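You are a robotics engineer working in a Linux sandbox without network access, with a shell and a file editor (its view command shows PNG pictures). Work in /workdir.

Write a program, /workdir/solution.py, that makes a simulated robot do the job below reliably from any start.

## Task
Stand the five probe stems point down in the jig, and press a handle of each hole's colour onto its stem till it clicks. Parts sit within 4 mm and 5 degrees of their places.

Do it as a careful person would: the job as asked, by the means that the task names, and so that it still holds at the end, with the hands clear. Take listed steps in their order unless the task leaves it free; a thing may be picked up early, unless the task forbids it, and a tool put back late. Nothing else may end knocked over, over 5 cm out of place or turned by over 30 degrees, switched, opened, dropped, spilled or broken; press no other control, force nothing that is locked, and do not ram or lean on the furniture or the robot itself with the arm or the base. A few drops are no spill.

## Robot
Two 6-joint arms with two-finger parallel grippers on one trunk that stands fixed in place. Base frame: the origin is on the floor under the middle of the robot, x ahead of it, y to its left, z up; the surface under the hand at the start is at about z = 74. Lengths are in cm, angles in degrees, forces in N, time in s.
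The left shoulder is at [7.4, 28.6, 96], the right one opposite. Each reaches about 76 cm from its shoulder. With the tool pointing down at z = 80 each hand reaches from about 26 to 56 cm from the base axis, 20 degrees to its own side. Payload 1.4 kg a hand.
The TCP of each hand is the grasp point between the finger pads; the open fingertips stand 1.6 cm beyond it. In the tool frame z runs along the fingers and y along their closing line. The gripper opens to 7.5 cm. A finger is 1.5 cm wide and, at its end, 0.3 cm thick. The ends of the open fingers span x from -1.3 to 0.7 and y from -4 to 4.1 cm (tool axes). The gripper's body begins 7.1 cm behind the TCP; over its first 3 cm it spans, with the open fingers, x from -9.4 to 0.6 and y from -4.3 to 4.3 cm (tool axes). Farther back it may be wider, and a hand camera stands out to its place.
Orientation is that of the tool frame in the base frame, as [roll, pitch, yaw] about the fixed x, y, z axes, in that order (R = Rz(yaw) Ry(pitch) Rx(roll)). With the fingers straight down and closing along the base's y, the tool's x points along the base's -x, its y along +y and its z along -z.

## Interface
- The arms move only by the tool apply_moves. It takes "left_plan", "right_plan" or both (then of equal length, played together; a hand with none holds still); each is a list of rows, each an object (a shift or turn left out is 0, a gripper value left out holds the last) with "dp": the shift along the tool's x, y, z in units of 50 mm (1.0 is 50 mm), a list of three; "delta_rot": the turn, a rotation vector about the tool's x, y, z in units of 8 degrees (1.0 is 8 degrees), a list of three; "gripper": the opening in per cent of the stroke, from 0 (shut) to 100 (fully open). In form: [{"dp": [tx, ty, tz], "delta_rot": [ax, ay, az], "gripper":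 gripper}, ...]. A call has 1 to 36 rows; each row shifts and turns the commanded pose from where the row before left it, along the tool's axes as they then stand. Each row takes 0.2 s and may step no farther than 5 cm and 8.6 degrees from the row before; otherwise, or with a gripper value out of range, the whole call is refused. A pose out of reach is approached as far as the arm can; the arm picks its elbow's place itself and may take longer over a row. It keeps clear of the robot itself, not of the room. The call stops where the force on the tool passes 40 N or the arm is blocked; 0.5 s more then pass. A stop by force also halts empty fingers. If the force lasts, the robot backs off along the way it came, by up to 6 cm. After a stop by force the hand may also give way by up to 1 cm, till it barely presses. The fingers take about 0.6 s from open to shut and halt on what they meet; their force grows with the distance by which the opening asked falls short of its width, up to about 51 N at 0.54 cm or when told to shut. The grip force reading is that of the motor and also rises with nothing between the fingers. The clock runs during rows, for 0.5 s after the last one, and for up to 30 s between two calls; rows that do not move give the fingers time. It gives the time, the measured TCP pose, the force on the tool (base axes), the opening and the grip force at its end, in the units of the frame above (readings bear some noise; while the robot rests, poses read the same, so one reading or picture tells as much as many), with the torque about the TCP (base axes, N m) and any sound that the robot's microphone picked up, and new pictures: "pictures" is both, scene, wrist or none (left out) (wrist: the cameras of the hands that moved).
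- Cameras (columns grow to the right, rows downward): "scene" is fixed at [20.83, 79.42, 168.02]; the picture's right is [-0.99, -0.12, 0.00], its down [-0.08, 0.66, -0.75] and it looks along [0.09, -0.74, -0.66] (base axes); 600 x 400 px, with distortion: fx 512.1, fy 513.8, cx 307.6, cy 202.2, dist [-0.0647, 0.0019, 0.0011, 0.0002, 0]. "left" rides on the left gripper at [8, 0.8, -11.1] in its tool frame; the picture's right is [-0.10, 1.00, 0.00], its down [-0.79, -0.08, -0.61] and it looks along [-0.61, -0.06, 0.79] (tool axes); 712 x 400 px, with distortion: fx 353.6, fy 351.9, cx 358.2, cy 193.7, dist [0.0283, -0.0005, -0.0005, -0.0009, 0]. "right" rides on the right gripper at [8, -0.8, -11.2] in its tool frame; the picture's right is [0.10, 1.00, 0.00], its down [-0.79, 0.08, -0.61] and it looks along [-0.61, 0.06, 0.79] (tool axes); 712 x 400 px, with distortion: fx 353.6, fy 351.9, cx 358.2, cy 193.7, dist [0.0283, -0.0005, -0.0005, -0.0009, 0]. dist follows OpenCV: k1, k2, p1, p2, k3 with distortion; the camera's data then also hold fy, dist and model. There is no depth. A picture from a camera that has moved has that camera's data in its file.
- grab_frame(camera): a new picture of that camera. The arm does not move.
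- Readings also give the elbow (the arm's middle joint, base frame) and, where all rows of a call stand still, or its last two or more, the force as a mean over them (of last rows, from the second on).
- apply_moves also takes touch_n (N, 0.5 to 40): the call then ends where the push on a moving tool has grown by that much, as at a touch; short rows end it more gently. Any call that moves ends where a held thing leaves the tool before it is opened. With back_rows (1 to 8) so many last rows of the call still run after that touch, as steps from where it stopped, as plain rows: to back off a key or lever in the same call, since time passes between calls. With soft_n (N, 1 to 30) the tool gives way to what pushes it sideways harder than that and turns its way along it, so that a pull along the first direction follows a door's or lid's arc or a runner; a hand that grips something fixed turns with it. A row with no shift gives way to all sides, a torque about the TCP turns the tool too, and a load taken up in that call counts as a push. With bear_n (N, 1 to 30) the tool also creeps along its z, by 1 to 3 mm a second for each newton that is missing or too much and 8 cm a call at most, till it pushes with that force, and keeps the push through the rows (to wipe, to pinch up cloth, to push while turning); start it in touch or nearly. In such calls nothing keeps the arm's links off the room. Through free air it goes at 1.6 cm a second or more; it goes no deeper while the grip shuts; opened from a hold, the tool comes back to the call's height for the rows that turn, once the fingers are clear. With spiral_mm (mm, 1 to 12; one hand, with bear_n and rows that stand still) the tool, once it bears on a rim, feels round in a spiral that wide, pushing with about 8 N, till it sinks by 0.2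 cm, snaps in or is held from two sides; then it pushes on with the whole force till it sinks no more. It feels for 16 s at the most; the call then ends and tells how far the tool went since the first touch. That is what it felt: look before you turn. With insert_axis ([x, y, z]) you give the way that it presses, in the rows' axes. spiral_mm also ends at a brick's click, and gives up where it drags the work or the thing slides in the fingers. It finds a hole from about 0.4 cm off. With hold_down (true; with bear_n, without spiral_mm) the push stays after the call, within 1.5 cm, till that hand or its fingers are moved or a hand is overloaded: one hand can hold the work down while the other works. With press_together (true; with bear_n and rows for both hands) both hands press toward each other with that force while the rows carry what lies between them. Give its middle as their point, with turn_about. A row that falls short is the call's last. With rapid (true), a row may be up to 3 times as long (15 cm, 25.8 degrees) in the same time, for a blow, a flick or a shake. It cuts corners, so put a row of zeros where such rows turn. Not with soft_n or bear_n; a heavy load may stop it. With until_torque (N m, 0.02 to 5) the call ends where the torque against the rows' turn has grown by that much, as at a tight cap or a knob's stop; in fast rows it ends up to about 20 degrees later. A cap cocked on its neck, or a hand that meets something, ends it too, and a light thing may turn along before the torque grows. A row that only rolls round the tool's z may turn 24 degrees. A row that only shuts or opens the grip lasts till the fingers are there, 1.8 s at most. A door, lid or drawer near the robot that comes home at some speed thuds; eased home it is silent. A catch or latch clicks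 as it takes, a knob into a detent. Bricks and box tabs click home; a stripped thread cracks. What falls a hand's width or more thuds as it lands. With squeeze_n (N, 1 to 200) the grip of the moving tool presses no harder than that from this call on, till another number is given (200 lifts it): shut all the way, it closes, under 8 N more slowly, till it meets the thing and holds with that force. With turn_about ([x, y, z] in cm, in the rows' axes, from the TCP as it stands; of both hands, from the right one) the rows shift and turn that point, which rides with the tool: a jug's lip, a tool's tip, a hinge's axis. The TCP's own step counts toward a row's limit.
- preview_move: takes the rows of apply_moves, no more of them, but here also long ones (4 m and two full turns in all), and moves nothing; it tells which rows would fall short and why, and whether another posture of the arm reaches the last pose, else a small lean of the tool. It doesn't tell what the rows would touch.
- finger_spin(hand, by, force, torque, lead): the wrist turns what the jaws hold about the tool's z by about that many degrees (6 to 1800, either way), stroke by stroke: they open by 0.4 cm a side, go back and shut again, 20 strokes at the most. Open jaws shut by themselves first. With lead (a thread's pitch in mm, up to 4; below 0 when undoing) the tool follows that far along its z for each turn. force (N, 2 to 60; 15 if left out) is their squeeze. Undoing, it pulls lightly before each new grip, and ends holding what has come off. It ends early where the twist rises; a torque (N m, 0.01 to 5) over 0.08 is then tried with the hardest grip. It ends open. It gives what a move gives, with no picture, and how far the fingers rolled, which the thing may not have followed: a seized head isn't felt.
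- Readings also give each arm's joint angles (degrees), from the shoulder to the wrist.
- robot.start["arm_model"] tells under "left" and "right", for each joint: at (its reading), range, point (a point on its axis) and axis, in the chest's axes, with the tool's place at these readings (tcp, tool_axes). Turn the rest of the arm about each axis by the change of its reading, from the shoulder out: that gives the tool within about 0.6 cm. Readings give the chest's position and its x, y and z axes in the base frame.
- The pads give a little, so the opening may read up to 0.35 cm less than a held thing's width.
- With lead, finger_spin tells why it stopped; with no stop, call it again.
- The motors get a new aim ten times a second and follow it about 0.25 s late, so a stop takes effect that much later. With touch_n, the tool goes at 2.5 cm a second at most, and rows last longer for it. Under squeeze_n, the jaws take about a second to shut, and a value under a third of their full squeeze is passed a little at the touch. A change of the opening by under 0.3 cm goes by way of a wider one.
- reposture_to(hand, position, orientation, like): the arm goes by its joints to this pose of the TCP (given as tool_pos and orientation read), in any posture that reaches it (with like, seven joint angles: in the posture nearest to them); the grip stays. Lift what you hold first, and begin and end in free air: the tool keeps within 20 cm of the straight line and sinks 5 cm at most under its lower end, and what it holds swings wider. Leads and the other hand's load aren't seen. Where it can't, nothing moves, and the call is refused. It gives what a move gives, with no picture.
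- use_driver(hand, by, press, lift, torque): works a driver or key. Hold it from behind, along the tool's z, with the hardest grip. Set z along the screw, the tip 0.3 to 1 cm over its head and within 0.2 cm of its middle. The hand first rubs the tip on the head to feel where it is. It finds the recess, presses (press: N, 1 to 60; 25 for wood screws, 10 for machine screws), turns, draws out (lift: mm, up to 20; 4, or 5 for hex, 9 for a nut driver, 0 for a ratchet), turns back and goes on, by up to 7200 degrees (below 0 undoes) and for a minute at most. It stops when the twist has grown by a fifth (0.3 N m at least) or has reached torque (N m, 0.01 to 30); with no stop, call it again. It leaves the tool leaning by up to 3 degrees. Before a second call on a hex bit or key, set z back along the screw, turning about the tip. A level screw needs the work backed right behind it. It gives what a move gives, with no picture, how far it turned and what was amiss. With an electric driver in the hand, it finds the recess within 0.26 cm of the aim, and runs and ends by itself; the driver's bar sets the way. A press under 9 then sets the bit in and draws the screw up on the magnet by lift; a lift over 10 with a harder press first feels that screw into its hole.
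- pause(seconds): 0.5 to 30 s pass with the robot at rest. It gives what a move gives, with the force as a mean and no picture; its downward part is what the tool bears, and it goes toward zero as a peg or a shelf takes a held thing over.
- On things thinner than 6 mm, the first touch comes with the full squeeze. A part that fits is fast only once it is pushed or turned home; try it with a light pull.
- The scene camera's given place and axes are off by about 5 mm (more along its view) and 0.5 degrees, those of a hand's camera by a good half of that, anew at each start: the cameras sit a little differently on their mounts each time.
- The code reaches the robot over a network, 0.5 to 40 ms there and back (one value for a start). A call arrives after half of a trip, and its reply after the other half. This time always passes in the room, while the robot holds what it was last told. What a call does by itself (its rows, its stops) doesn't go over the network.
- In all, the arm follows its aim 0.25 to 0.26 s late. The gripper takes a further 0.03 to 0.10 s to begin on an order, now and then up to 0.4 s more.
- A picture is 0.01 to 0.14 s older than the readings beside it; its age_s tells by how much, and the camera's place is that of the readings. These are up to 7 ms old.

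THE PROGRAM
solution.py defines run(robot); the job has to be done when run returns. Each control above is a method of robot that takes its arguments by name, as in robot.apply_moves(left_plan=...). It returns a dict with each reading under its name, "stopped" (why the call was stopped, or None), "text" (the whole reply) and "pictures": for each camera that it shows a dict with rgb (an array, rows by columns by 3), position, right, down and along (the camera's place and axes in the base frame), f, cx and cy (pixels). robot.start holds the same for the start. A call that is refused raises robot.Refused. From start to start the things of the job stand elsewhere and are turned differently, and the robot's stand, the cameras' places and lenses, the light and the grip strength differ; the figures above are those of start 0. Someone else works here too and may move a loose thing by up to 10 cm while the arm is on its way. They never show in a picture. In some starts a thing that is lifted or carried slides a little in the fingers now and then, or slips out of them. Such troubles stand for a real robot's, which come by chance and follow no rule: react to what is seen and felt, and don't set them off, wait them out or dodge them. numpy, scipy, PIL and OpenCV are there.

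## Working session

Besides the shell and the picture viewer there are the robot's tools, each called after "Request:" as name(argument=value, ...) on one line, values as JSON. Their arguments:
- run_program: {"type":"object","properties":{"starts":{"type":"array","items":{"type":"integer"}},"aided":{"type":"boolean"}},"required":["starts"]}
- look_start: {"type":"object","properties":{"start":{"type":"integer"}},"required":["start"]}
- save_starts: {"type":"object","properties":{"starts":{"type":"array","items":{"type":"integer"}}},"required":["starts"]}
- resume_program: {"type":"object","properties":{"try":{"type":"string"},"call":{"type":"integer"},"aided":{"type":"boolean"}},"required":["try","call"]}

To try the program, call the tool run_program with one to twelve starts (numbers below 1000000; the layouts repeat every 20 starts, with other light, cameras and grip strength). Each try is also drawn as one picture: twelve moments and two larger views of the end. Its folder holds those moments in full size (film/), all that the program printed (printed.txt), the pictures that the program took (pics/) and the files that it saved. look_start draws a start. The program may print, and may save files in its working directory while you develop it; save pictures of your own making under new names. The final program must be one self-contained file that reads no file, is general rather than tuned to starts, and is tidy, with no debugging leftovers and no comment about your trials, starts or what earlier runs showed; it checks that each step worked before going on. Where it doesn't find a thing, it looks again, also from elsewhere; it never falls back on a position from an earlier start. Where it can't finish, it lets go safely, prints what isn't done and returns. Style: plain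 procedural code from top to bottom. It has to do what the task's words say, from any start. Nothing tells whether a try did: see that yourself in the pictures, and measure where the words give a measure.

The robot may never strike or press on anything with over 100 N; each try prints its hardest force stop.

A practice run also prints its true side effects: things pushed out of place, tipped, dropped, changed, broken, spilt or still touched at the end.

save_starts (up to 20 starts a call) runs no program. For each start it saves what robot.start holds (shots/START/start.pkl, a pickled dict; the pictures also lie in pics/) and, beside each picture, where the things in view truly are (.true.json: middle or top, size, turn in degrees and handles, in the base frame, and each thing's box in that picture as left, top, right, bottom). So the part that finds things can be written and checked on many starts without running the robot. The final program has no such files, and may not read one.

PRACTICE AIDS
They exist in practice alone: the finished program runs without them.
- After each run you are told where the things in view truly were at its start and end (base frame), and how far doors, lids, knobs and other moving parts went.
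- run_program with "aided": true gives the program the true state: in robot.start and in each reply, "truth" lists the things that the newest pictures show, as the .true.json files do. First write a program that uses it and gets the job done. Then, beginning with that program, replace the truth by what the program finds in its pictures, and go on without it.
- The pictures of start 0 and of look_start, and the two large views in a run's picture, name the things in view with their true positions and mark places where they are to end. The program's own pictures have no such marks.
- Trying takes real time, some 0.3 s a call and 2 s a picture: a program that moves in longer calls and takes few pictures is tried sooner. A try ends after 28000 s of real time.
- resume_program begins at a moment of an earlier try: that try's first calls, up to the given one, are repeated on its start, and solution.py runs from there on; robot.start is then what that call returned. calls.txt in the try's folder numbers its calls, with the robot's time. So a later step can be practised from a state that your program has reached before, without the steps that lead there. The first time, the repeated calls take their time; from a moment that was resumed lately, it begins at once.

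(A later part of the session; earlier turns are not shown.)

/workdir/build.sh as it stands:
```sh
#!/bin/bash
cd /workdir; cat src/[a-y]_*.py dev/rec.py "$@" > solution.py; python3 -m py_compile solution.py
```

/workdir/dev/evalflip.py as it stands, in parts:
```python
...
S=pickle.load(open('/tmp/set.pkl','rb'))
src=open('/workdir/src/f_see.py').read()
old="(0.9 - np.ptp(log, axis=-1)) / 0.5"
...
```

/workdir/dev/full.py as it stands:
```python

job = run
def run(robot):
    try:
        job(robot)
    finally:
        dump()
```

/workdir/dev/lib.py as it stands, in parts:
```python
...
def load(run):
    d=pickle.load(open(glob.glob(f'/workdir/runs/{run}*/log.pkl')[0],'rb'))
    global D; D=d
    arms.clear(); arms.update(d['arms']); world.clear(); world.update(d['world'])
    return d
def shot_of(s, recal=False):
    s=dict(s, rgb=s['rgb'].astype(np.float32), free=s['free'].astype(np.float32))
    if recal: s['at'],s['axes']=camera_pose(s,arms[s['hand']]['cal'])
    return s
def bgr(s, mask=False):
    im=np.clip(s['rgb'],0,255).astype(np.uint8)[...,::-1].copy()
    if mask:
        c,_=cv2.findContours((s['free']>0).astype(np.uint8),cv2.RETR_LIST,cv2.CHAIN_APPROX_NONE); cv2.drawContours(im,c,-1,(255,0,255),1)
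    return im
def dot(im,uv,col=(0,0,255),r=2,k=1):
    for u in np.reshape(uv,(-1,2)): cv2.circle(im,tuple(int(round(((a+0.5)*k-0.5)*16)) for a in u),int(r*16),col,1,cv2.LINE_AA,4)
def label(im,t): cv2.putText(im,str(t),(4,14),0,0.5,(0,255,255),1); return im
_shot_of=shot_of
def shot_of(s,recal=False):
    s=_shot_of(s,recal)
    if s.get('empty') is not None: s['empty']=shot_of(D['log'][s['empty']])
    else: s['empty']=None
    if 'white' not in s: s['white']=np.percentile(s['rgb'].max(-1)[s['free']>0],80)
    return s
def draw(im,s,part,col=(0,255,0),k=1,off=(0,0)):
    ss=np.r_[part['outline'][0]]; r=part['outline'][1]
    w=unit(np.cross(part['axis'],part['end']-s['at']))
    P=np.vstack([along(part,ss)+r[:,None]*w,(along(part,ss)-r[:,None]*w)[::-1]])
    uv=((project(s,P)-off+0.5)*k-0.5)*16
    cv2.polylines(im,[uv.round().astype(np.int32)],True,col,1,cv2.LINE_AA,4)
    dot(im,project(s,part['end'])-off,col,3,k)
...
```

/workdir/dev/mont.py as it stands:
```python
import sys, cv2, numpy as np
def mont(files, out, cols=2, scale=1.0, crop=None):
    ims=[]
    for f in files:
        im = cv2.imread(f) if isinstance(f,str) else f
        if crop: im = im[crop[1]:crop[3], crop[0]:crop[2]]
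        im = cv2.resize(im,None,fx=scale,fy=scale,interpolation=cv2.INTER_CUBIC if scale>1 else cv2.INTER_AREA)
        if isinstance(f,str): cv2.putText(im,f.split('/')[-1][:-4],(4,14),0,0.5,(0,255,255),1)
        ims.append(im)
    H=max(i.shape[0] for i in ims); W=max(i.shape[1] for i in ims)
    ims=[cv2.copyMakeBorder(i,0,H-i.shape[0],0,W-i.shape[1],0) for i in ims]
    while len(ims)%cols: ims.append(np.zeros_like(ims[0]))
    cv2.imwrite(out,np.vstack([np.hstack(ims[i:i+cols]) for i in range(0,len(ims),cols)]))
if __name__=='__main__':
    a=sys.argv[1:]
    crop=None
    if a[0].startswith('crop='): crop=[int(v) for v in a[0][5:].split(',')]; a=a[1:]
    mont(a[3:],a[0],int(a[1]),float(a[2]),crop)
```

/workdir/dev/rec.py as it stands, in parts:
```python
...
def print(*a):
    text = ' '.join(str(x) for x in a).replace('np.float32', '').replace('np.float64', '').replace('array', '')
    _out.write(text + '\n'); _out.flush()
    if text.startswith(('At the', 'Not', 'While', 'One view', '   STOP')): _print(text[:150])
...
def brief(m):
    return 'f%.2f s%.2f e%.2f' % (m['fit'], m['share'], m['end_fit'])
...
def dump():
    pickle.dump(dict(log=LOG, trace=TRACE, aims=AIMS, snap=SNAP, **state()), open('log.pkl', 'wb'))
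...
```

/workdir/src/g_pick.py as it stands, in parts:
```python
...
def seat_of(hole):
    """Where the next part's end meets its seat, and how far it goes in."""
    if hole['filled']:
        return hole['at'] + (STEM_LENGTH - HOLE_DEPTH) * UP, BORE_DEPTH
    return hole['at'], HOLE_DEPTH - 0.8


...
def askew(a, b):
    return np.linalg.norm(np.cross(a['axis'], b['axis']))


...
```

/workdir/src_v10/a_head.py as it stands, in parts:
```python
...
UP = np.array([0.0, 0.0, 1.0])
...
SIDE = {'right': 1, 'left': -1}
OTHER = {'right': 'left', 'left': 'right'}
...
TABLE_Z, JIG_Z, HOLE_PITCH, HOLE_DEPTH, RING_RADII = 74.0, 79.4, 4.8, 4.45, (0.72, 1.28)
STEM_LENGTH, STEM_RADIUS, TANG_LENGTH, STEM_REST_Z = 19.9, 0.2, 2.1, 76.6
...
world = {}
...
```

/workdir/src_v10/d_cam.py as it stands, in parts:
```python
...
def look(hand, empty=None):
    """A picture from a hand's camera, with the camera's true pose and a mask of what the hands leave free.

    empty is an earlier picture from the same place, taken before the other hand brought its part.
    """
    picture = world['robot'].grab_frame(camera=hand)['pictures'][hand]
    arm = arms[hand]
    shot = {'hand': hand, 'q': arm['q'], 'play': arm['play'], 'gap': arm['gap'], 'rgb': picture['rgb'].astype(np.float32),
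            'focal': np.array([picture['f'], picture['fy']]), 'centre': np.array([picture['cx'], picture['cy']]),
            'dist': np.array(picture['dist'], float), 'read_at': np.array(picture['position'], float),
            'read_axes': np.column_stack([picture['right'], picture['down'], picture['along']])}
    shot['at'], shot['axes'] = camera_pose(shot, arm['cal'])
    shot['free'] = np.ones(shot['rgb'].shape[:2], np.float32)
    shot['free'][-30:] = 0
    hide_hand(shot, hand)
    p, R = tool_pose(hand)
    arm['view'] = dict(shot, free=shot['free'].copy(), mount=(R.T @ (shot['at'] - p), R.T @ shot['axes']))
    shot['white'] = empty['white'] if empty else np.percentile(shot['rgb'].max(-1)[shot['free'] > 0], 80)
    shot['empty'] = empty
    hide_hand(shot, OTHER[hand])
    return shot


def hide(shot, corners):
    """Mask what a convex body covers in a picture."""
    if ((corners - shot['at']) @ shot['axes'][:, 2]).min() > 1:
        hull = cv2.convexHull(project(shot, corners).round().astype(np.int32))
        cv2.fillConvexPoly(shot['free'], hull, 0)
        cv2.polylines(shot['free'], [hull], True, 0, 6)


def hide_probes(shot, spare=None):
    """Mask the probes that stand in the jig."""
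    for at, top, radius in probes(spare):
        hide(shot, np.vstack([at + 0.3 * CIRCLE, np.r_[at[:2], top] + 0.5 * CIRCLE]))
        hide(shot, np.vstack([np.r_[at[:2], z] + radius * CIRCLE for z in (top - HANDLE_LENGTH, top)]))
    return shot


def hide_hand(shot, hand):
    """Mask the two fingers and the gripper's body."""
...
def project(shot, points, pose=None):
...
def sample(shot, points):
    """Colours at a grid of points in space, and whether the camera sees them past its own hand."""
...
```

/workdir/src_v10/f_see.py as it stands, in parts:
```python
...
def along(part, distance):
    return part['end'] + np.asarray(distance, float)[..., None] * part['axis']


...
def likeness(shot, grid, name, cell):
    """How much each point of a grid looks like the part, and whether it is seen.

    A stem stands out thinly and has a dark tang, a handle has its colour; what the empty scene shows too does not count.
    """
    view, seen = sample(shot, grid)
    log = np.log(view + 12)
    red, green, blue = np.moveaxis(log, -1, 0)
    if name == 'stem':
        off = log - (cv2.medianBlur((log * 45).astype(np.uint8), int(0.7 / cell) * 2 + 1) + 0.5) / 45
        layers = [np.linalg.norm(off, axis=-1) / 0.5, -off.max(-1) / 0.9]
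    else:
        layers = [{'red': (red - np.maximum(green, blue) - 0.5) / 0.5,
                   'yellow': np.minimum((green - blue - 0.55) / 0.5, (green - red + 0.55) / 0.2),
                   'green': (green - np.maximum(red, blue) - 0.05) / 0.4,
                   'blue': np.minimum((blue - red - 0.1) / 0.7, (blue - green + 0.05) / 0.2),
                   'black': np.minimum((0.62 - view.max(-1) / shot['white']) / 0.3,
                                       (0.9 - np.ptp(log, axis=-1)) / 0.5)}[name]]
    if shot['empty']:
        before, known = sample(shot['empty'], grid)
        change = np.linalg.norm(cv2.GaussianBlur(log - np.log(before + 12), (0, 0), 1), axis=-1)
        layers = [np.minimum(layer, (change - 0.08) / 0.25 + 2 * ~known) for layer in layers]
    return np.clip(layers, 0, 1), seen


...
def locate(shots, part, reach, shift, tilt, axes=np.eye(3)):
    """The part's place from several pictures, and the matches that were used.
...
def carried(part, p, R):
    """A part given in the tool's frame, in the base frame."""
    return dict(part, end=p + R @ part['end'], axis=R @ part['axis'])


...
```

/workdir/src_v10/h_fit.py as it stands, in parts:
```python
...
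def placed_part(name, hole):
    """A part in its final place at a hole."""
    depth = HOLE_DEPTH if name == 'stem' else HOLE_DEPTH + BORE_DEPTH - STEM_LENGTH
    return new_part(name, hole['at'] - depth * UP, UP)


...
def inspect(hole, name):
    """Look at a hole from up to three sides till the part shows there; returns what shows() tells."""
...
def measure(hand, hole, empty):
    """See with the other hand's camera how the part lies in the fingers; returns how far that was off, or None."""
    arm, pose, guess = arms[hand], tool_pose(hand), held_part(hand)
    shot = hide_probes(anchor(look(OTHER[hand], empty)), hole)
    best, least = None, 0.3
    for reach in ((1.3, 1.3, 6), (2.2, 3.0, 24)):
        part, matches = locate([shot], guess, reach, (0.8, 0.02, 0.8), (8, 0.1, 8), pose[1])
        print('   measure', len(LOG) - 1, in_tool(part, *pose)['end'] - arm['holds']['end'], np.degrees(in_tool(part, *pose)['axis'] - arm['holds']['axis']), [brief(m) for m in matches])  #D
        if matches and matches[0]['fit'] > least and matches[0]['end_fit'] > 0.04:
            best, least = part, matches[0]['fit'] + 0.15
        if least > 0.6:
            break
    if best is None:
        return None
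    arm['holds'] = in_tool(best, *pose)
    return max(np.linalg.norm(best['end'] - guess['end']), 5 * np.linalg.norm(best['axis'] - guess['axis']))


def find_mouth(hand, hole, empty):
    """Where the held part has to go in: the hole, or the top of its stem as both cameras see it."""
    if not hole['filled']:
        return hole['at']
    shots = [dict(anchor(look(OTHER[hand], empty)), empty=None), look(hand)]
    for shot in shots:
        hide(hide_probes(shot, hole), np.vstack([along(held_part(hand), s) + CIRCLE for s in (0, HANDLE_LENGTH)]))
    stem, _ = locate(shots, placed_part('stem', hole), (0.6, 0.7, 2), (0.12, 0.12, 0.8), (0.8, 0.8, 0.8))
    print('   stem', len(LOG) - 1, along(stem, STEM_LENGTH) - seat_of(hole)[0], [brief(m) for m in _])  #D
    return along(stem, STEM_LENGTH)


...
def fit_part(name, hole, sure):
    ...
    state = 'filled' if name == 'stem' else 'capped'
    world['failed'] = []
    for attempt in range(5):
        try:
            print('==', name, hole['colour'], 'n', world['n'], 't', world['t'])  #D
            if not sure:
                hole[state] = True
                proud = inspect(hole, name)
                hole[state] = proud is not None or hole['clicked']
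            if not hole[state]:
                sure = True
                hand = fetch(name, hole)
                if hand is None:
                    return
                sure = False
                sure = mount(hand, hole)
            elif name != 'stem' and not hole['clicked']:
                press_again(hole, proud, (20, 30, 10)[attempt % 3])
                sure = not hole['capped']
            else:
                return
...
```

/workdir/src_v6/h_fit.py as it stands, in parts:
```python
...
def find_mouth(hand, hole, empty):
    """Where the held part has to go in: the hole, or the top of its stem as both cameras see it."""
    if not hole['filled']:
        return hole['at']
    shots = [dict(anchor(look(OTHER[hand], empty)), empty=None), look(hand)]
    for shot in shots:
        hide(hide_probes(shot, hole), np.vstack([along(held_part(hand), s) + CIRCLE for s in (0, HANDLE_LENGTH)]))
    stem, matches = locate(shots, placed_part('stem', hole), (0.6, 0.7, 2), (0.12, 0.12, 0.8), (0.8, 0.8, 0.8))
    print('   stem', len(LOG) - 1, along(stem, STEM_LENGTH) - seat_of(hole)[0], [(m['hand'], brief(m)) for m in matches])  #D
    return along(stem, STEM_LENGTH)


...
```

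```bash
cd /workdir && python3 - <<'EOF'
import re
def sub(f,a,b):
    s=open(f).read(); assert s.count(a)==1,(f,a); open(f,'w').write(s.replace(a,b))
sub('src/d_cam.py',"""    shot['empty'] = empty
    hide_hand(shot, OTHER[hand])
    return shot
""","""    hide_hand(shot, OTHER[hand])
    shot['empty'] = overlay(empty, shot) if empty else None
    return shot


def overlay(empty, shot):
    \"\"\"An earlier picture from about the same place, moved and exposed so that it lies on this one; None if it cannot be.\"\"\"
    both = cv2.erode(empty['free'] * shot['free'], np.ones((15, 15))) > 0
    logs = [np.log(each['rgb'].mean(-1) + 12) for each in (empty, shot)]
    old, new = (np.clip(128 + 100 * (log - cv2.GaussianBlur(log, (0, 0), 8)), 0, 255).astype(np.uint8) for log in logs)
    corners = cv2.goodFeaturesToTrack(old, 400, 0.01, 8, mask=both.astype(np.uint8))
    if corners is None or len(corners) < 20:
        return None
    warp, _ = cv2.findHomography(corners, cv2.calcOpticalFlowPyrLK(old, new, corners, None, maxLevel=2)[0], cv2.RANSAC, 1)
    if warp is None:
        return None
    rgb, free = (cv2.warpPerspective(empty[layer], warp, both.shape[::-1]) for layer in ('rgb', 'free'))
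    gain = np.median((shot['rgb'][both] + 12) / (rgb[both] + 12), axis=0)
    return {'rgb': (rgb + 12) * gain - 12, 'free': free.round(), 'shift': empty['shift']}
""")
sub('src/f_see.py',"sample(shot['empty'], grid)","sample(dict(shot, **shot['empty']), grid)")
sub('src/h_fit.py',"""        if matches and matches[0]['fit'] > least and matches[0]['end_fit'] > 0.04:
            best, least = part, matches[0]['fit'] + 0.15
""","""        trust = sum(m['fit'] for m in matches if m['end_fit'] > 0.04) - max(askew(part, guess) - 0.1, 0)
        if trust > least:
            best, least = part, trust + 0.15
""")
sub('src/h_fit.py','''the hole, or the top of its stem as both cameras see it."""''','''the hole, or the top of its stem as both cameras see it; None if they do not."""''')
sub('src/h_fit.py',"""    stem, _ = locate(shots, placed_part('stem', hole), (0.6, 0.7, 2), (0.12, 0.12, 0.8), (0.8, 0.8, 0.8))
    print('   stem', len(LOG) - 1, along(stem, STEM_LENGTH) - seat_of(hole)[0], [brief(m) for m in _])  #D
    return along(stem, STEM_LENGTH)
""","""    stem, matches = locate(shots, placed_part('stem', hole), (0.6, 0.7, 2), (0.12, 0.12, 0.8), (0.8, 0.8, 0.8))
    print('   stem', len(LOG) - 1, along(stem, STEM_LENGTH) - seat_of(hole)[0], [brief(m) for m in matches])  #D
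    return along(stem, STEM_LENGTH) if matches else None
""")
sub('src/h_fit.py',"""                hole[state] = proud is not None or hole['clicked']
""","""                hole[state] = proud is not None or hole['clicked']
                if name != 'stem' and not hole[state] and inspect(hole, 'stem') is None:
                    hole['filled'] = False
                    return
""")
sub('dev/lib.py',"s['empty']=shot_of(D['log'][s['empty']])","s['empty']=overlay(dict(shot_of(D['log'][s['empty']]),shift=0),s)")
EOF
cd dev && cat > evalmeas.py <<'EOF'
import lib,sys,collections,time
from lib import *
from lib import _shot_of
S=pickle.load(open('/tmp/set2.pkl','rb'))
var=sys.argv[1]
def so(s):
    s=_shot_of(s); s['empty']=_shot_of(s['empty'])
    if var=='new': s['empty']=overlay(dict(s['empty'],shift=0),s); assert s['empty']
    return s
R=[]
for e in S:
    s=so(e['shot'])
    h=[h for h in SIDE if s['holds'][h]][0]; pose=s['tool'][h]; g=carried(s['holds'][h],*pose)
    row=[]
    for reach in ((1.3,1.3,6),(2.2,3.0,24))[:1+(e['name']!='stem' or len(R)%4==0)]:
        part,ms=locate([s],g,reach,(0.8,0.02,0.8),(8,0.1,8),pose[1])
        row+=[ms[0]['fit'] if ms else 0, ms[0]['end_fit'] if ms else 0, np.degrees(np.linalg.norm(part['axis']-g['axis'])), np.linalg.norm(part['end']-g['end'])]
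    R.append((row*2)[:8]+list(part['end']))
R=np.array(R); N=np.array([e['name'] for e in S]); pickle.dump((R,N,[(e['run'],e['id']) for e in S]),open('/tmp/meas_%s.pkl'%var,'wb'))
print(var)
for k in (N=='black',N=='stem',(N!='black')&(N!='stem')): print(k.sum(),np.percentile(R[k,:8],(0,5,50,95,100),axis=0))
EOF
(python3 evalmeas.py cur > /tmp/cur.txt 2>&1 &) ; time python3 evalmeas.py new > /tmp/new.txt 2>&1; sleep 5; cat /tmp/cur.txt /tmp/new.txt
```

```text
cur
94 [[ 0.34  0.3   0.01  0.01  0.36  0.33  0.01  0.01]
 [ 0.42  0.38  0.02  0.03  0.43  0.4   0.03  0.03]
 [ 0.67  0.66  0.4   0.16  0.67  0.66  0.48  0.16]
 [ 0.79  0.84  2.76  0.47  0.79  0.84 10.5   0.47]
 [ 0.83  0.89  5.51  0.62  0.83  0.89 13.17  0.63]]
116 [[0.35 0.03 0.   0.   0.35 0.03 0.   0.  ]
 [0.42 0.16 0.01 0.04 0.42 0.16 0.01 0.04]
 [0.65 0.22 0.1  0.12 0.65 0.22 0.1  0.12]
 [0.75 0.29 1.17 0.57 0.75 0.29 1.17 0.57]
 [0.78 0.34 2.51 0.86 0.78 0.34 2.51 0.86]]
61 [[0.45 0.4  0.01 0.02 0.45 0.4  0.01 0.02]
 [0.48 0.51 0.03 0.03 0.48 0.51 0.03 0.03]
 [0.73 0.76 0.22 0.11 0.73 0.76 0.22 0.11]
 [0.84 0.87 1.57 0.42 0.84 0.87 1.57 0.42]
 [0.87 0.91 4.56 0.84 0.87 0.91 4.56 0.84]]
new
94 [[ 0.44  0.36  0.    0.01  0.43  0.36  0.    0.01]
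 [ 0.54  0.49  0.03  0.03  0.54  0.5   0.03  0.03]
 [ 0.73  0.72  0.4   0.16  0.73  0.72  0.4   0.16]
 [ 0.82  0.85  1.83  0.47  0.82  0.85  2.05  0.47]
 [ 0.83  0.89  3.92  0.6   0.83  0.89 12.69  0.6 ]]
116 [[0.5  0.05 0.   0.01 0.5  0.05 0.   0.01]
 [0.54 0.18 0.01 0.04 0.54 0.18 0.01 0.04]
 [0.7  0.22 0.1  0.13 0.7  0.22 0.1  0.13]
 [0.77 0.29 1.16 0.56 0.77 0.29 1.16 0.56]
 [0.82 0.34 2.5  0.86 0.82 0.34 2.5  0.86]]
61 [[0.45 0.4  0.   0.02 0.45 0.4  0.   0.02]
 [0.48 0.51 0.03 0.03 0.48 0.51 0.03 0.03]
 [0.73 0.76 0.21 0.11 0.73 0.76 0.21 0.11]
 [0.84 0.87 1.57 0.42 0.84 0.87 1.57 0.42]
 [0.87 0.91 4.56 0.84 0.87 0.91 4.56 0.84]]
real	4m42.780s
user	4m38.043s
sys	0m1.793s
```

```bash
cd /workdir/dev && python3 - <<'EOF'
import pickle,numpy as np
np.set_printoptions(precision=2,suppress=True,linewidth=200)
R,N,I=pickle.load(open('/tmp/meas_new.pkl','rb')); C=pickle.load(open('/tmp/meas_cur.pkl','rb'))[0]
for r,c,n,i in zip(R,C,N,I):
    if r[6]>3 or r[0]<0.5 or r[1]<0.1: print(i,n,r[:8],c[:8])
EOF
cd /workdir; ./build.sh dev/full.py; awk 'length>125' src/*.py | grep -v '#D'
```

```text
('025_start11', 101) red [0.49 0.57 0.2  0.06 0.49 0.57 0.2  0.06] [0.49 0.57 0.2  0.06 0.49 0.57 0.2  0.06]
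('025_start14', 70) stem [0.66 0.09 0.13 0.54 0.66 0.09 0.13 0.54] [0.57 0.11 0.11 0.54 0.57 0.11 0.11 0.54]
('025_start16', 134) blue [0.73 0.79 4.56 0.13 0.73 0.79 4.56 0.13] [0.73 0.79 4.56 0.13 0.73 0.79 4.56 0.13]
('025_start9', 81) stem [0.82 0.05 0.1  0.14 0.82 0.05 0.1  0.14] [0.74 0.07 0.01 0.1  0.74 0.07 0.01 0.1 ]
('027_start32', 89) red [0.45 0.48 0.32 0.03 0.45 0.48 0.32 0.03] [0.45 0.48 0.32 0.03 0.45 0.48 0.32 0.03]
('032_start42', 101) black [0.47 0.47 2.48 0.1  0.54 0.5  7.46 0.16] [0.47 0.56 5.51 0.15 0.47 0.59 5.54 0.16]
('032_start42', 102) black [ 0.69  0.76  1.17  0.17  0.59  0.55 12.69  0.27] [0.69 0.75 0.12 0.15 0.69 0.75 0.12 0.15]
('032_start47', 91) red [0.47 0.4  0.2  0.06 0.47 0.4  0.2  0.07] [0.47 0.4  0.2  0.06 0.47 0.4  0.2  0.07]
('032_start49', 89) red [0.48 0.55 0.14 0.05 0.48 0.55 0.14 0.05] [0.48 0.55 0.14 0.05 0.48 0.55 0.14 0.05]
('033_start58', 106) black [0.78 0.78 3.92 0.19 0.78 0.78 3.92 0.19] [0.67 0.67 4.17 0.2  0.67 0.67 4.17 0.2 ]
('033_start59', 99) black [0.46 0.37 1.3  0.53 0.46 0.37 1.3  0.53] [0.45 0.36 1.2  0.53 0.45 0.36 1.2  0.53]
('033_start59', 100) black [0.44 0.39 0.24 0.14 0.43 0.39 0.24 0.14] [0.42 0.36 0.04 0.14 0.42 0.36 0.04 0.14]
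('033_start59', 111) yellow [0.45 0.44 1.05 0.32 0.45 0.44 1.05 0.32] [0.46 0.44 1.06 0.32 0.46 0.44 1.06 0.32]
```

```bash
cd /workdir/dev && cat > t26.py <<'EOF'
from lib import *
ims=[]
for run,ids in (('032_start42',(100,101)),('033_start59',(99,100))):
    d=load(run)
    for i in ids:
        s=shot_of(d['log'][i]); h=[h for h in SIDE if s['holds'][h]][0]; pose=s['tool'][h]; g=carried(s['holds'][h],*pose)
        part,ms=locate([s],g,(1.3,1.3,6),(0.8,0.02,0.8),(8,0.1,8),pose[1])
        uv=project(s,along(g,3)).astype(int); k=2; o=np.clip(uv-90,0,[712-180,400-180])
        row=[]
        for j,x in enumerate((s,dict(s,**s['empty']))):
            im=cv2.resize(bgr(x,j==0)[o[1]:o[1]+180,o[0]:o[0]+180],None,fx=k,fy=k,interpolation=cv2.INTER_CUBIC)
            if j==0: draw(im,s,part,(0,255,0),k,o)
            row.append(label(im,f'{run} {i}'))
        ims.append(np.vstack(row))
cv2.imwrite('/workdir/v/a.png',np.hstack(ims))
EOF
python3 t26.py
```

```text
(no output)
```

View /workdir/v/a.png

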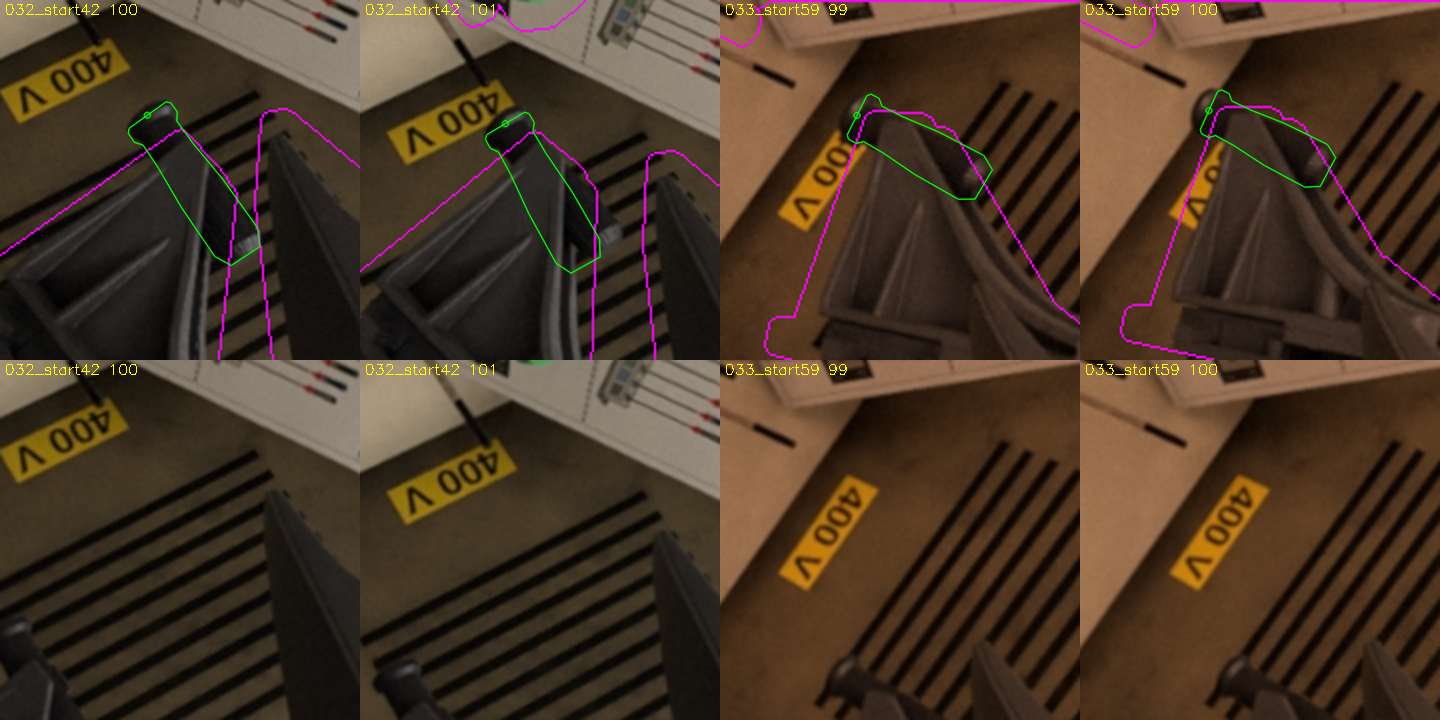

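```bash
cd /workdir && sed -i 's/(0.8, 0.02, 0.8), (8, 0.1, 8), pose\[1\])/(0.8, 0.02, 0.8), (3, 0.1, 3), pose[1])/' src/h_fit.py && grep -n "(3, 0.1, 3)" src/h_fit.py && ./build.sh dev/full.py && cat final.py
```

```text
53:        part, matches = locate([shot], guess, reach, (0.8, 0.02, 0.8), (3, 0.1, 3), pose[1])
import glob, re
text = '\n\n\n'.join(open(f).read().strip('\n') for f in sorted(glob.glob('/workdir/src/[a-y]_*.py'))) + '\n'
text = ''.join(line for line in text.splitlines(True) if not line.rstrip().endswith('#D'))
open('/workdir/solution.py', 'w').write(text)
compile(text, 'solution.py', 'exec')
```

Request:
run_program(starts=[399917,42,59,57])

```text
start 399917: the program ran to its end; ended at 763 s after 485 calls; force stops 0; side effects: none; picture: runs/043_start399917/film.png
truly, at the start (base frame, cm): probe stem middle [33.3, -33.1, 76.6], turned 112.0 degrees; probe stem middle [36.7, -31.9, 76.6], turned 112.0 degrees; probe stem middle [40.1, -30.8, 76.6], turned 112.0 degrees; probe stem middle [43.3, -29.1, 76.6], turned 112.0 degrees; probe stem middle [46.7, -27.9, 76.6], turned 112.0 degrees; red handle middle [42.2, -1.7, 75.7], turned 80.0 degrees; yellow handle middle [35.0, -1.2, 75.7], turned 80.0 degrees; green handle middle [45.8, -2.0, 75.7], turned 80.0 degrees; blue handle middle [31.4, -1.0, 75.7], turned 80.0 degrees; black handle middle [38.6, -1.5, 75.7], turned 80.0 degrees; stem rest middle [40.0, -30.6, 75.4], turned -68.0 degrees; yellow hose plug middle [34.5, 13.9, 74.7], turned 90.0 degrees; green hose plug middle [43.1, 13.9, 74.7], turned 90.0 degrees; red hose plug middle [30.2, 9.9, 74.7], turned 90.0 degrees; blue hose plug middle [38.8, 9.9, 74.7], turned 90.0 degrees; handle board middle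 [38.6, -1.5, 74.5], turned -94.0 degrees
truly, at the end (base frame, cm): probe stem middle [52.9, -19.8, 84.9], turned -167.0 degrees; probe stem middle [52.9, -24.7, 84.9], turned -164.0 degrees; probe stem middle [52.9, -5.3, 84.9], turned -169.0 degrees; probe stem middle [53.1, -15.1, 84.9], turned -166.0 degrees; probe stem middle [52.9, -10.1, 84.9], turned -160.0 degrees; red handle middle [52.8, -5.1, 95.7], turned -152.0 degrees; yellow handle middle [52.8, -10.0, 95.7], turned -178.0 degrees; green handle middle [53.2, -15.3, 95.7], turned -162.0 degrees; blue handle middle [52.7, -19.9, 95.7], turned -173.0 degrees; black handle middle [52.8, -24.8, 95.7], turned -155.0 degrees; stem rest middle [39.8, -30.6, 75.4], turned -69.0 degrees; yellow hose plug middle [34.5, 13.9, 74.7], turned 90.0 degrees; red hose plug middle [30.2, 9.9, 74.7], turned 90.0 degrees; blue hose plug middle [38.8, 9.9, 74.7], turned 90.0 degrees; green hose plug middle [43.1, 13.9, 74.7], turned 90.0 degrees; handle board middle [38.7, -1.6, 74.5], turned -92.0 degrees

start 42: the program ran to its end; ended at 777 s after 498 calls; force stops 0; side effects: none; picture: runs/043_start42/film.png
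truly, at the start (base frame, cm): probe stem middle [28.9, -20.0, 76.6], turned 92.0 degrees; probe stem middle [32.5, -20.1, 76.6], turned 92.0 degrees; probe stem middle [36.1, -20.2, 76.6], turned 92.0 degrees; probe stem middle [39.7, -19.7, 76.6], turned 92.0 degrees; probe stem middle [43.3, -19.8, 76.6], turned 92.0 degrees; red handle middle [40.9, -2.1, 75.7], turned 80.0 degrees; yellow handle middle [33.7, -1.6, 75.7], turned 80.0 degrees; green handle middle [44.5, -2.4, 75.7], turned 80.0 degrees; blue handle middle [30.1, -1.4, 75.7], turned 80.0 degrees; black handle middle [37.3, -1.9, 75.7], turned 80.0 degrees; stem rest middle [36.1, -20.0, 75.4], turned -88.0 degrees; handle board middle [37.3, -1.9, 74.5], turned -94.0 degrees; red hose plug middle [30.2, 19.9, 74.7], turned 90.0 degrees; blue hose plug middle [38.8, 19.9, 74.7], turned 90.0 degrees; yellow hose plug middle [34.5, 23.9, 74.7], turned 90.0 degrees; green hose plug middle [43.1, 23.9, 74.7], turned 90.0 degrees
truly, at the end (base frame, cm): probe stem middle [52.9, -0.2, 84.9], turned -164.0 degrees; probe stem middle [53.0, -14.5, 84.9], turned -151.0 degrees; probe stem middle [52.9, -9.9, 84.9], turned -166.0 degrees; probe stem middle [53.1, -5.1, 84.9], turned -163.0 degrees; probe stem middle [53.0, 4.5, 84.9], turned -157.0 degrees; red handle middle [53.0, 4.3, 95.7], turned -155.0 degrees; yellow handle middle [52.7, -0.1, 95.7], turned -171.0 degrees; green handle middle [53.2, -5.2, 95.7], turned -156.0 degrees; blue handle middle [52.7, -10.0, 95.7], turned -170.0 degrees; black handle middle [52.9, -14.2, 95.7], turned -158.0 degrees; red hose plug middle [30.2, 19.9, 74.7], turned 90.0 degrees; yellow hose plug middle [34.5, 23.9, 74.7], turned 90.0 degrees; stem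 rest middle [35.7, -20.0, 75.4], turned -89.0 degrees; blue hose plug middle [38.8, 19.9, 74.7], turned 90.0 degrees; green hose plug middle [43.1, 23.9, 74.7], turned 90.0 degrees; handle board middle [38.1, -2.5, 74.5], turned -93.0 degrees

start 59: the program ran to its end; ended at 1066 s after 718 calls; force stops 0; side effects: none; picture: runs/043_start59/film.png
truly, at the start (base frame, cm): probe stem middle [32.3, -31.5, 76.6], turned 104.0 degrees; probe stem middle [35.8, -30.8, 76.6], turned 104.0 degrees; probe stem middle [39.4, -30.2, 76.6], turned 104.0 degrees; probe stem middle [42.8, -28.9, 76.6], turned 104.0 degrees; probe stem middle [46.3, -28.3, 76.6], turned 104.0 degrees; red handle middle [41.0, -3.9, 75.7], turned 90.0 degrees; yellow handle middle [33.8, -4.7, 75.7], turned 90.0 degrees; green handle middle [44.6, -3.5, 75.7], turned 90.0 degrees; blue handle middle [30.3, -5.1, 75.7], turned 90.0 degrees; black handle middle [37.4, -4.3, 75.7], turned 90.0 degrees; stem rest middle [39.3, -30.0, 75.4], turned -76.0 degrees; yellow hose plug middle [34.5, 13.9, 74.7], turned 90.0 degrees; green hose plug middle [43.1, 13.9, 74.7], turned 90.0 degrees; red hose plug middle [30.2, 9.9, 74.7], turned 90.0 degrees; blue hose plug middle [38.8, 9.9, 74.7], turned 90.0 degrees; handle board middle [37.4, -4.3, 74.5], turned -83.0 degrees
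truly, at the end (base frame, cm): probe stem middle [53.1, -19.7, 84.9], turned -165.0 degrees; probe stem middle [52.9, -24.6, 84.9], turned -158.0 degrees; probe stem middle [53.0, -14.9, 84.9], turned -165.0 degrees; probe stem middle [52.9, -10.2, 84.9], turned -168.0 degrees; probe stem middle [53.1, -5.4, 84.9], turned -166.0 degrees; red handle middle [53.2, -5.3, 95.7], turned -151.0 degrees; yellow handle middle [52.7, -10.1, 95.7], turned -178.0 degrees; green handle middle [53.1, -14.8, 95.7], turned -158.0 degrees; blue handle middle [53.2, -19.6, 95.7], turned -170.0 degrees; black handle middle [52.7, -24.4, 95.7], turned -157.0 degrees; stem rest middle [39.2, -30.0, 75.4], turned -76.0 degrees; yellow hose plug middle [34.5, 13.9, 74.7], turned 90.0 degrees; red hose plug middle [30.2, 9.9, 74.7], turned 90.0 degrees; blue hose plug middle [38.8, 9.9, 74.7], turned 90.0 degrees; green hose plug middle [43.1, 13.9, 74.7], turned 90.0 degrees; handle board middle [37.5, -4.3, 74.5], turned -80.0 degrees
At the red hole: the red handle does not find its seat.

start 57: the program ran to its end; ended at 763 s after 483 calls; force stops 0; side effects: none; picture: runs/043_start57/film.png
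truly, at the start (base frame, cm): probe stem middle [33.3, -33.1, 76.6], turned 112.0 degrees; probe stem middle [36.7, -31.9, 76.6], turned 112.0 degrees; probe stem middle [40.1, -30.8, 76.6], turned 112.0 degrees; probe stem middle [43.3, -29.1, 76.6], turned 112.0 degrees; probe stem middle [46.7, -27.9, 76.6], turned 112.0 degrees; red handle middle [42.2, -1.7, 75.7], turned 80.0 degrees; yellow handle middle [35.0, -1.2, 75.7], turned 80.0 degrees; green handle middle [45.8, -1.9, 75.7], turned 80.0 degrees; blue handle middle [31.4, -1.0, 75.7], turned 80.0 degrees; black handle middle [38.6, -1.5, 75.7], turned 80.0 degrees; stem rest middle [40.0, -30.6, 75.4], turned -68.0 degrees; red hose plug middle [30.2, 10.0, 74.7], turned 90.0 degrees; handle board middle [38.6, -1.5, 74.5], turned -94.0 degrees; blue hose plug middle [38.8, 10.0, 74.7], turned 90.0 degrees; yellow hose plug middle [34.5, 14.0, 74.7], turned 90.0 degrees; green hose plug middle [43.1, 14.0, 74.7], turned 90.0 degrees
truly, at the end (base frame, cm): probe stem middle [52.9, -19.9, 84.9], turned -166.0 degrees; probe stem middle [52.9, -24.7, 84.9], turned -156.0 degrees; probe stem middle [52.9, -5.3, 84.9], turned -169.0 degrees; probe stem middle [53.1, -15.1, 84.9], turned -167.0 degrees; probe stem middle [52.9, -10.3, 84.9], turned -165.0 degrees; red handle middle [52.7, -5.2, 95.7], turned -147.0 degrees; yellow handle middle [52.7, -10.3, 95.7], turned -177.0 degrees; green handle middle [53.2, -15.1, 95.7], turned -159.0 degrees; blue handle middle [52.7, -20.0, 95.7], turned -174.0 degrees; black handle middle [52.8, -24.8, 95.7], turned -153.0 degrees; stem rest middle [39.9, -30.6, 75.4], turned -67.0 degrees; yellow hose plug middle [34.5, 14.0, 74.7], turned 90.0 degrees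; red hose plug middle [30.2, 10.0, 74.7], turned 90.0 degrees; blue hose plug middle [38.8, 10.0, 74.7], turned 90.0 degrees; green hose plug middle [43.1, 14.0, 74.7], turned 90.0 degrees; handle board middle [38.5, -1.8, 74.5], turned -92.0 degrees
```

```bash
cd /workdir; grep -E "PUSHED|At the|AGAIN|STOP|Not|unreach|While|TURN|FLIP" runs/043_start59/log.txt; awk '/^== red/{f=1} f' runs/043_start59/log.txt | grep -vE "stage|push [0-9]" | head -70 | cut -c1-200
```

```text
   PUSHED stem nudge [0. 0. 0.] deep 4.03 False
   PUSHED stem nudge [0. 0. 0.] deep 3.99 False
   PUSHED stem nudge [0. 0. 0.] deep 3.93 False
   PUSHED stem nudge [0. 0. 0.] deep 3.74 False
   PUSHED stem nudge [0. 0. 0.] deep 4.03 False
   PUSHED green nudge [0. 0. 0.] deep 2.41 True
   PUSHED red nudge [0. 0. 0.] deep 0.38 False
   PUSHED red nudge [0. 0. 0.] deep 0.47 False
   PUSHED red nudge [0.26 0.15 0.  ] deep 0.44 False
   PUSHED red nudge [-0.26 -0.15  0.  ] deep 0.47 False
   PUSHED red nudge [ 0.23 -0.19  0.  ] deep 0.55 False
   PUSHED red nudge [-0.23  0.19  0.  ] deep 5.14 False
   PUSHED red nudge [0. 0. 0.] deep 0.52 False
   PUSHED red nudge [ 0.38 -0.32  0.  ] deep -0.01 False
   PUSHED red nudge [-0.09  0.49  0.  ] deep 0.23 False
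At the red hole: the red handle does not find its seat.
   PUSHED red nudge [0. 0. 0.] deep 2.50 True
   PUSHED black nudge [0. 0. 0.] deep 2.40 True
   PUSHED yellow nudge [0. 0. 0.] deep 2.66 True
   PUSHED blue nudge [0. 0. 0.] deep 2.33 True
== red red n 311 t 519.9
   grip ((2.1748053071108586), ('right', 20, (0.0), 0)) 70 room 3.4
   examine 83 right [39.44 -4.31 75.79] [-0.14  0.99  0.  ] [['f0.86 s0.92 e0.66', 'f0.89 s1.00 e0.68'], ['f0.59 s0.91 e0.67', 'f0.59 s1.00 e0.66'], ['f0.86 s0.92 e0.63', 'f0.88 s1.00 e0.65'], ['f0.59
   grip ((1.4344129458116015), ('right', 20, (0.0), 0)) 72 room 3.7
   low 84 [ 0.11 -0.05 -0.  ] ['f0.91 s1.00 e0.72']
   aside [0. 0. 0.]
   down 323 [ 0.17  0.05 -0.24] [-6.  -6.8  3.3]
   shut 1.61 [ 0.11 -0.   -0.23]
   lifted 85 [ 2.62 -0.03  1.71] [-0.94 -0.03 -0.34] [0.59 0.4 ] 
   watch left 812 sight -70.0 [ -60.   38.   20. -105.] seen 1.00 [15.42 40.81 71.18 28.77 42.83 66.64]
   measure 87 [-0.18  0.    0.29] [-0.05  0.    0.15] ['f0.88 s0.44 e0.90']
   measure 88 [ 0.02 -0.   -0.04] [ 0.02 -0.   -0.05] ['f0.83 s0.44 e0.82']
   stem 90 [ 0.41  0.27 -0.14] ['f0.48 s1.00 e0.20']
   PUSHED red nudge [0. 0. 0.] deep 0.38 False
   measure 93 [-0.   -0.    0.01] [-0.2   0.    0.58] ['f0.84 s0.44 e0.80']
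   measure 94 [0.07 0.   0.02] [ 0.11 -0.   -0.32] ['f0.81 s0.45 e0.78']
   stem 96 [ 0.37  0.24 -0.14] ['f0.50 s1.00 e0.22']
   PUSHED red nudge [0. 0. 0.] deep 0.47 False
   measure 99 [-0.11 -0.   -0.08] [-0.05  0.    0.15] ['f0.89 s0.44 e0.88']
   measure 100 [0.08 0.   0.07] [ 0.05 -0.   -0.15] ['f0.87 s0.44 e0.86']
   stem 102 [ 0.31  0.2  -0.09] ['f0.50 s1.00 e0.21']
   PUSHED red nudge [0.26 0.15 0.  ] deep 0.44 False
   measure 105 [-0.11 -0.   -0.07] [-0.12  0.    0.35] ['f0.88 s0.46 e0.86']
   measure 106 [0.06 0.   0.04] [ 0.12 -0.   -0.35] ['f0.88 s0.45 e0.89']
   stem 108 [ 0.24  0.15 -0.07] ['f0.49 s0.98 e0.11']
   PUSHED red nudge [-0.26 -0.15  0.  ] deep 0.47 False
   watch left 840 sight -70.0 [ -60.   38.   20. -105.] seen 1.00 [15.42 40.81 71.18 28.77 42.83 66.64]
   measure 112 [-0.05  0.    0.09] [-0.42  0.    1.23] ['f0.79 s0.39 e0.78']
   measure 113 [ 0.05  0.   -0.04] [ 0.17 -0.   -0.5 ] ['f0.89 s0.35 e0.91']
   stem 115 [ 0.09  0.11 -0.05] ['f0.39 s0.99 e0.21']
   PUSHED red nudge [ 0.23 -0.19  0.  ] deep 0.55 False
   measure 118 [-0.05 -0.   -0.02] [-0.19  0.    0.56] ['f0.82 s0.39 e0.86']
   measure 119 [0.08 0.   0.05] [ 0.13 -0.   -0.39] ['f0.89 s0.34 e0.93']
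   stem 121 [ 0.15  0.19 -0.06] ['f0.38 s0.99 e0.20']
   PUSHED red nudge [-0.23  0.19  0.  ] deep 5.14 False
   measure 124 [-0.05 -0.    0.03] [-0.16  0.    0.47] ['f0.80 s0.41 e0.82']
   measure 125 [0.07 0.   0.02] [ 0.05 -0.   -0.16] ['f0.89 s0.36 e0.92']
   stem 127 [ 0.33  0.44 -0.17] ['f0.40 s1.00 e0.29']
   PUSHED red nudge [0. 0. 0.] deep 0.52 False
   measure 130 [-0.12 -0.   -0.05] [-0.1   0.    0.29] ['f0.83 s0.39 e0.81']
   measure 131 [0.06 0.   0.06] [ 0.08 -0.   -0.23] ['f0.88 s0.37 e0.88']
   stem 133 [ 0.72  0.09 -0.52] ['f0.40 s1.00 e0.28', 'f0.22 s0.31 e0.40']
   PUSHED red nudge [ 0.38 -0.32  0.  ] deep -0.01 False
   watch left 863 sight -70.0 [ -60.   38.   20. -105.] seen 1.00 [15.42 40.81 71.18 28.77 42.83 66.64]
   measure 137 [ 0.11  0.   -0.32] [ 0.09  0.   -0.27] ['f0.71 s0.19 e0.69']
   measure 138 [ 0.02  0.   -0.06] [ 0.  0. -0.] ['f0.66 s0.19 e0.65']
   stem 140 [ 0.47  0.11 -0.32] ['f0.37 s0.91 e0.20']
   PUSHED red nudge [-0.09  0.49  0.  ] deep 0.23 False
At the red hole: the red handle does not find its seat.
== red red n 532 t 788.8
   watch right 3345 sight 0 [  0.  38.  20. -90.] seen 1.00 [ 53.6   39.07  64.08  50.65 141.83 -32.87]
   shows 143 red red f-0.00 s0.83 e-0.00 off 2.19
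   watch left 3581 sight -30 [-30.  38.  20. -60.] seen 1.00 [26.08 30.29 71.01 35.38 70.25 52.4 ]
   shows 144 red red f0.04 s1.00 e0.04 off -1.77
   watch right 3275 sight 55 [ 55.  38.  20. -30.] seen 1.00 [ 31.28  19.82  76.19  45.44  88.48 -41.76]
   shows 145 red red f0.00 s0.95 e0.00 off 2.19
   watch right 3126 sight 0 [  0.  38.  20. -75.] seen 1.00 [ 51.22  43.46  69.73  41.49 137.49 -19.26]
   shows 146 stem red f0.67 s0.80 e0.24 off -0.13
   grip ((15.333333333333334), ('right', 10, (-6.0), 0)) 71 room 4.5
   examine 148 right [39.52 -4.32 75.71] [-0.11  0.99 -0.01] [['f0.80 s1.00 e0.61', 'f0.85 s1.00 e0.57'], ['f0.49 s1.00 e0.35', 'f0.54 s1.00 e0.41'], ['f0.80 s1.00 e0.62', 'f0.85 s1.00 e0.61'], ['f0.5
   grip ((15.333333333333334), ('right', 10, (-6.0), 0)) 66 room 4.3
   low 149 [ 0.01 -0.03 -0.  ] ['f0.84 s1.00 e0.52']
   aside [0. 0. 0.]
   down 554 [-0.14 -0.14 -0.36] [-4.1 -2.8  3.7]
   shut 1.63 [-0.17 -0.17 -0.32]
   lifted 150 [3.21 0.05 1.31] [-0.99 -0.01 -0.16] [0.55 0.37] 
   watch left 947 sight -70.0 [ -60.   38.   20. -105.] seen 1.00 [15.42 40.81 71.18 28.77 42.83 66.64]
   measure 152 [-0.21  0.    0.33] [ 0.15 -0.   -0.84] ['f0.85 s0.51 e0.84']
   measure 153 [ 0.07  0.   -0.02] [ 0.01 -0.   -0.06] ['f0.81 s0.49 e0.78']
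   stem 155 [ 0.66 -0.1  -0.51] ['f0.48 s1.00 e0.21', 'f0.32 s0.22 e0.41']
```

```bash
cd /workdir/dev && cat > t27.py <<'EOF'
from lib import *
d=load(sys.argv[1]); ims=[]; hole=[h for h in world['holes'] if h['colour']==sys.argv[2]][0]
top=hole['at']+(STEM_LENGTH-HOLE_DEPTH)*UP
for i in map(int,sys.argv[3:]):
    s=_s=dict(d['log'][i],empty=None); s=shot_of(s)
    uv=project(s,top-0*UP).astype(int); k=2; o=np.clip(uv-85,0,[712-170,400-170])
    im=cv2.resize(bgr(s,True)[o[1]:o[1]+170,o[0]:o[0]+170],None,fx=k,fy=k,interpolation=cv2.INTER_CUBIC)
    dot(im,project(s,top)-o,(0,255,255),3,k)
    for h in SIDE:
        if s['holds'][h]: draw(im,s,carried(s['holds'][h],*s['tool'][h]),(0,255,0),k,o)
    ims.append(label(im,f"{i} {s['hand']}"))
while len(ims)%4: ims.append(0*ims[0])
cv2.imwrite('/workdir/v/a.png',np.vstack([np.hstack(ims[i:i+4]) for i in range(0,len(ims),4)]))
EOF
python3 t27.py 043_start59 red 89 90 91 92 114 115 116 117 154 155 156 157; awk '/^== red/{f=1} f' ../runs/043_start59/log.txt | grep -E "push [0-9]" | head -24 | cut -c1-200
```

```text
      push 341 deep -0.98 force 0.0 off [-0.05 -0.05] tilt [-0.2  -0.04] lead [ 0.18  1.12 -0.86 -1.07  0.42 -0.29] F [-4.4 -2.8  0.5]
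      push 342 deep -0.44 force 0.0 off [-0.03 -0.04] tilt [-0.03  0.06] lead [ 0.22  1.26  0.47 -1.17  0.45 -0.28] F [ 0.3 -0.3  3.4]
      push 343 deep 0.22 force 0.0 off [0.07 0.04] tilt [-0.03  0.05] lead [ 0.19  1.05  0.62 -1.06  0.48 -0.2 ] F [ 0.4 -0.6  3.7]
      push 344 deep 0.31 force 0.0 off [0.16 0.11] tilt [-0.83 -0.44] lead [ 0.16  1.32  0.67 -0.42  0.38 -0.13] F [ 1.1 -0.4  3.5]
      push 345 deep 0.32 force 1.0 off [0.15 0.15] tilt [-0.82 -0.44] lead [ 0.1   1.38  0.43  2.62  0.32 -0.12] F [-1.4 -0.6  2.9]
      push 346 deep 0.37 force 2.0 off [0.11 0.14] tilt [-0.64 -0.34] lead [ 0.09  1.46  0.26  5.48  0.46 -0.13] F [-2.8 -1.8  1.6]
      push 347 deep 0.38 force 2.0 off [0.09 0.07] tilt [-0.22  0.01] lead [-0.07  1.24  0.36  5.81  0.04 -0.12] F [-2.5 -1.4  1.3]
      push 361 deep -0.31 force 0.0 off [-0.13 -0.28] tilt [0.32 0.33] lead [-0.2   1.04 -1.18 -1.02 -0.86 -0.01] F [-5.1 -4.2 -0.6]
      push 362 deep 0.21 force 0.0 off [-0.01  0.03] tilt [0.23 0.03] lead [-0.21  1.11  0.85 -1.65 -0.59 -0.03] F [1.  0.6 4.1]
      push 363 deep 0.39 force 0.0 off [0.14 0.14] tilt [-0.66 -0.48] lead [-0.2   1.3   0.92 -1.08  0.39  0.01] F [ 0.9 -0.1  3.5]
      push 364 deep 0.40 force 1.0 off [0.14 0.14] tilt [-0.65 -0.48] lead [-0.14  1.37  0.8   1.7   0.61 -0.03] F [0.5 0.4 3.6]
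      push 365 deep 0.45 force 2.0 off [0.12 0.13] tilt [-0.56 -0.42] lead [-0.05  1.43  0.7   4.45  0.75 -0.07] F [-2.  -1.3  2.9]
      push 366 deep 0.47 force 2.0 off [0.13 0.01] tilt [-0.26 -0.04] lead [-0.22  1.2   0.74  4.92  0.4  -0.11] F [-1.5 -0.8  1.8]
      push 380 deep 0.03 force 0.0 off [-0.35 -0.09] tilt [1.05 0.51] lead [-0.37  1.01 -0.94 -1.57 -0.44 -0.06] F [-6.7 -3.2 -1.5]
      push 381 deep 0.28 force 0.0 off [0.11 0.13] tilt [-0.14 -0.15] lead [-0.38  1.12  1.11 -2.08  0.38 -0.04] F [-0.6 -0.1  2.5]
      push 382 deep 0.45 force 1.0 off [ 0.08 -0.01] tilt [-0.27 -0.1 ] lead [-0.5   1.18  1.09  0.19  0.19 -0.12] F [1.5 0.6 2.8]
      push 383 deep 0.49 force 2.0 off [ 0.06 -0.02] tilt [-0.24 -0.08] lead [-0.51  1.49  1.26  2.22 -0.01 -0.11] F [1.1 0.3 4.5]
      push 384 deep 0.44 force 2.0 off [ 0.09 -0.01] tilt [-0.26 -0.09] lead [-0.47  1.42  1.2   2.51 -0.11 -0.15] F [ 0.1 -0.2  3.7]
      push 398 deep -0.64 force 0.0 off [-0.01  0.06] tilt [0.01 0.01] lead [-0.23  1.18  0.72 -1.25 -0.39 -0.1 ] F [-1.9  0.   2.4]
      push 399 deep 0.00 force 0.0 off [-0.09  0.01] tilt [0.13 0.08] lead [-0.37  1.27  0.65 -1.41 -0.33 -0.  ] F [-0.4  0.4  2.4]
      push 400 deep 0.39 force 0.0 off [0.09 0.12] tilt [-0.19 -0.11] lead [-0.35  1.26  0.99 -1.51 -0.32 -0.04] F [0.5 0.5 4.2]
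      push 401 deep 0.42 force 0.0 off [0.19 0.19] tilt [-1.13 -0.69] lead [-0.37  1.52  0.85 -0.28 -0.21 -0.01] F [-0.1  1.   3.3]
      push 402 deep 0.43 force 1.0 off [0.19 0.19] tilt [-1.12 -0.68] lead [-0.43  1.47  0.34  3.52 -0.18 -0.04] F [-0.7 -0.1  2.1]
      push 403 deep 0.46 force 2.0 off [0.19 0.19] tilt [-0.6  -0.38] lead [-0.47  1.37  0.47  6.22 -0.11 -0.03] F [-1.7 -1.5  1.9]
```

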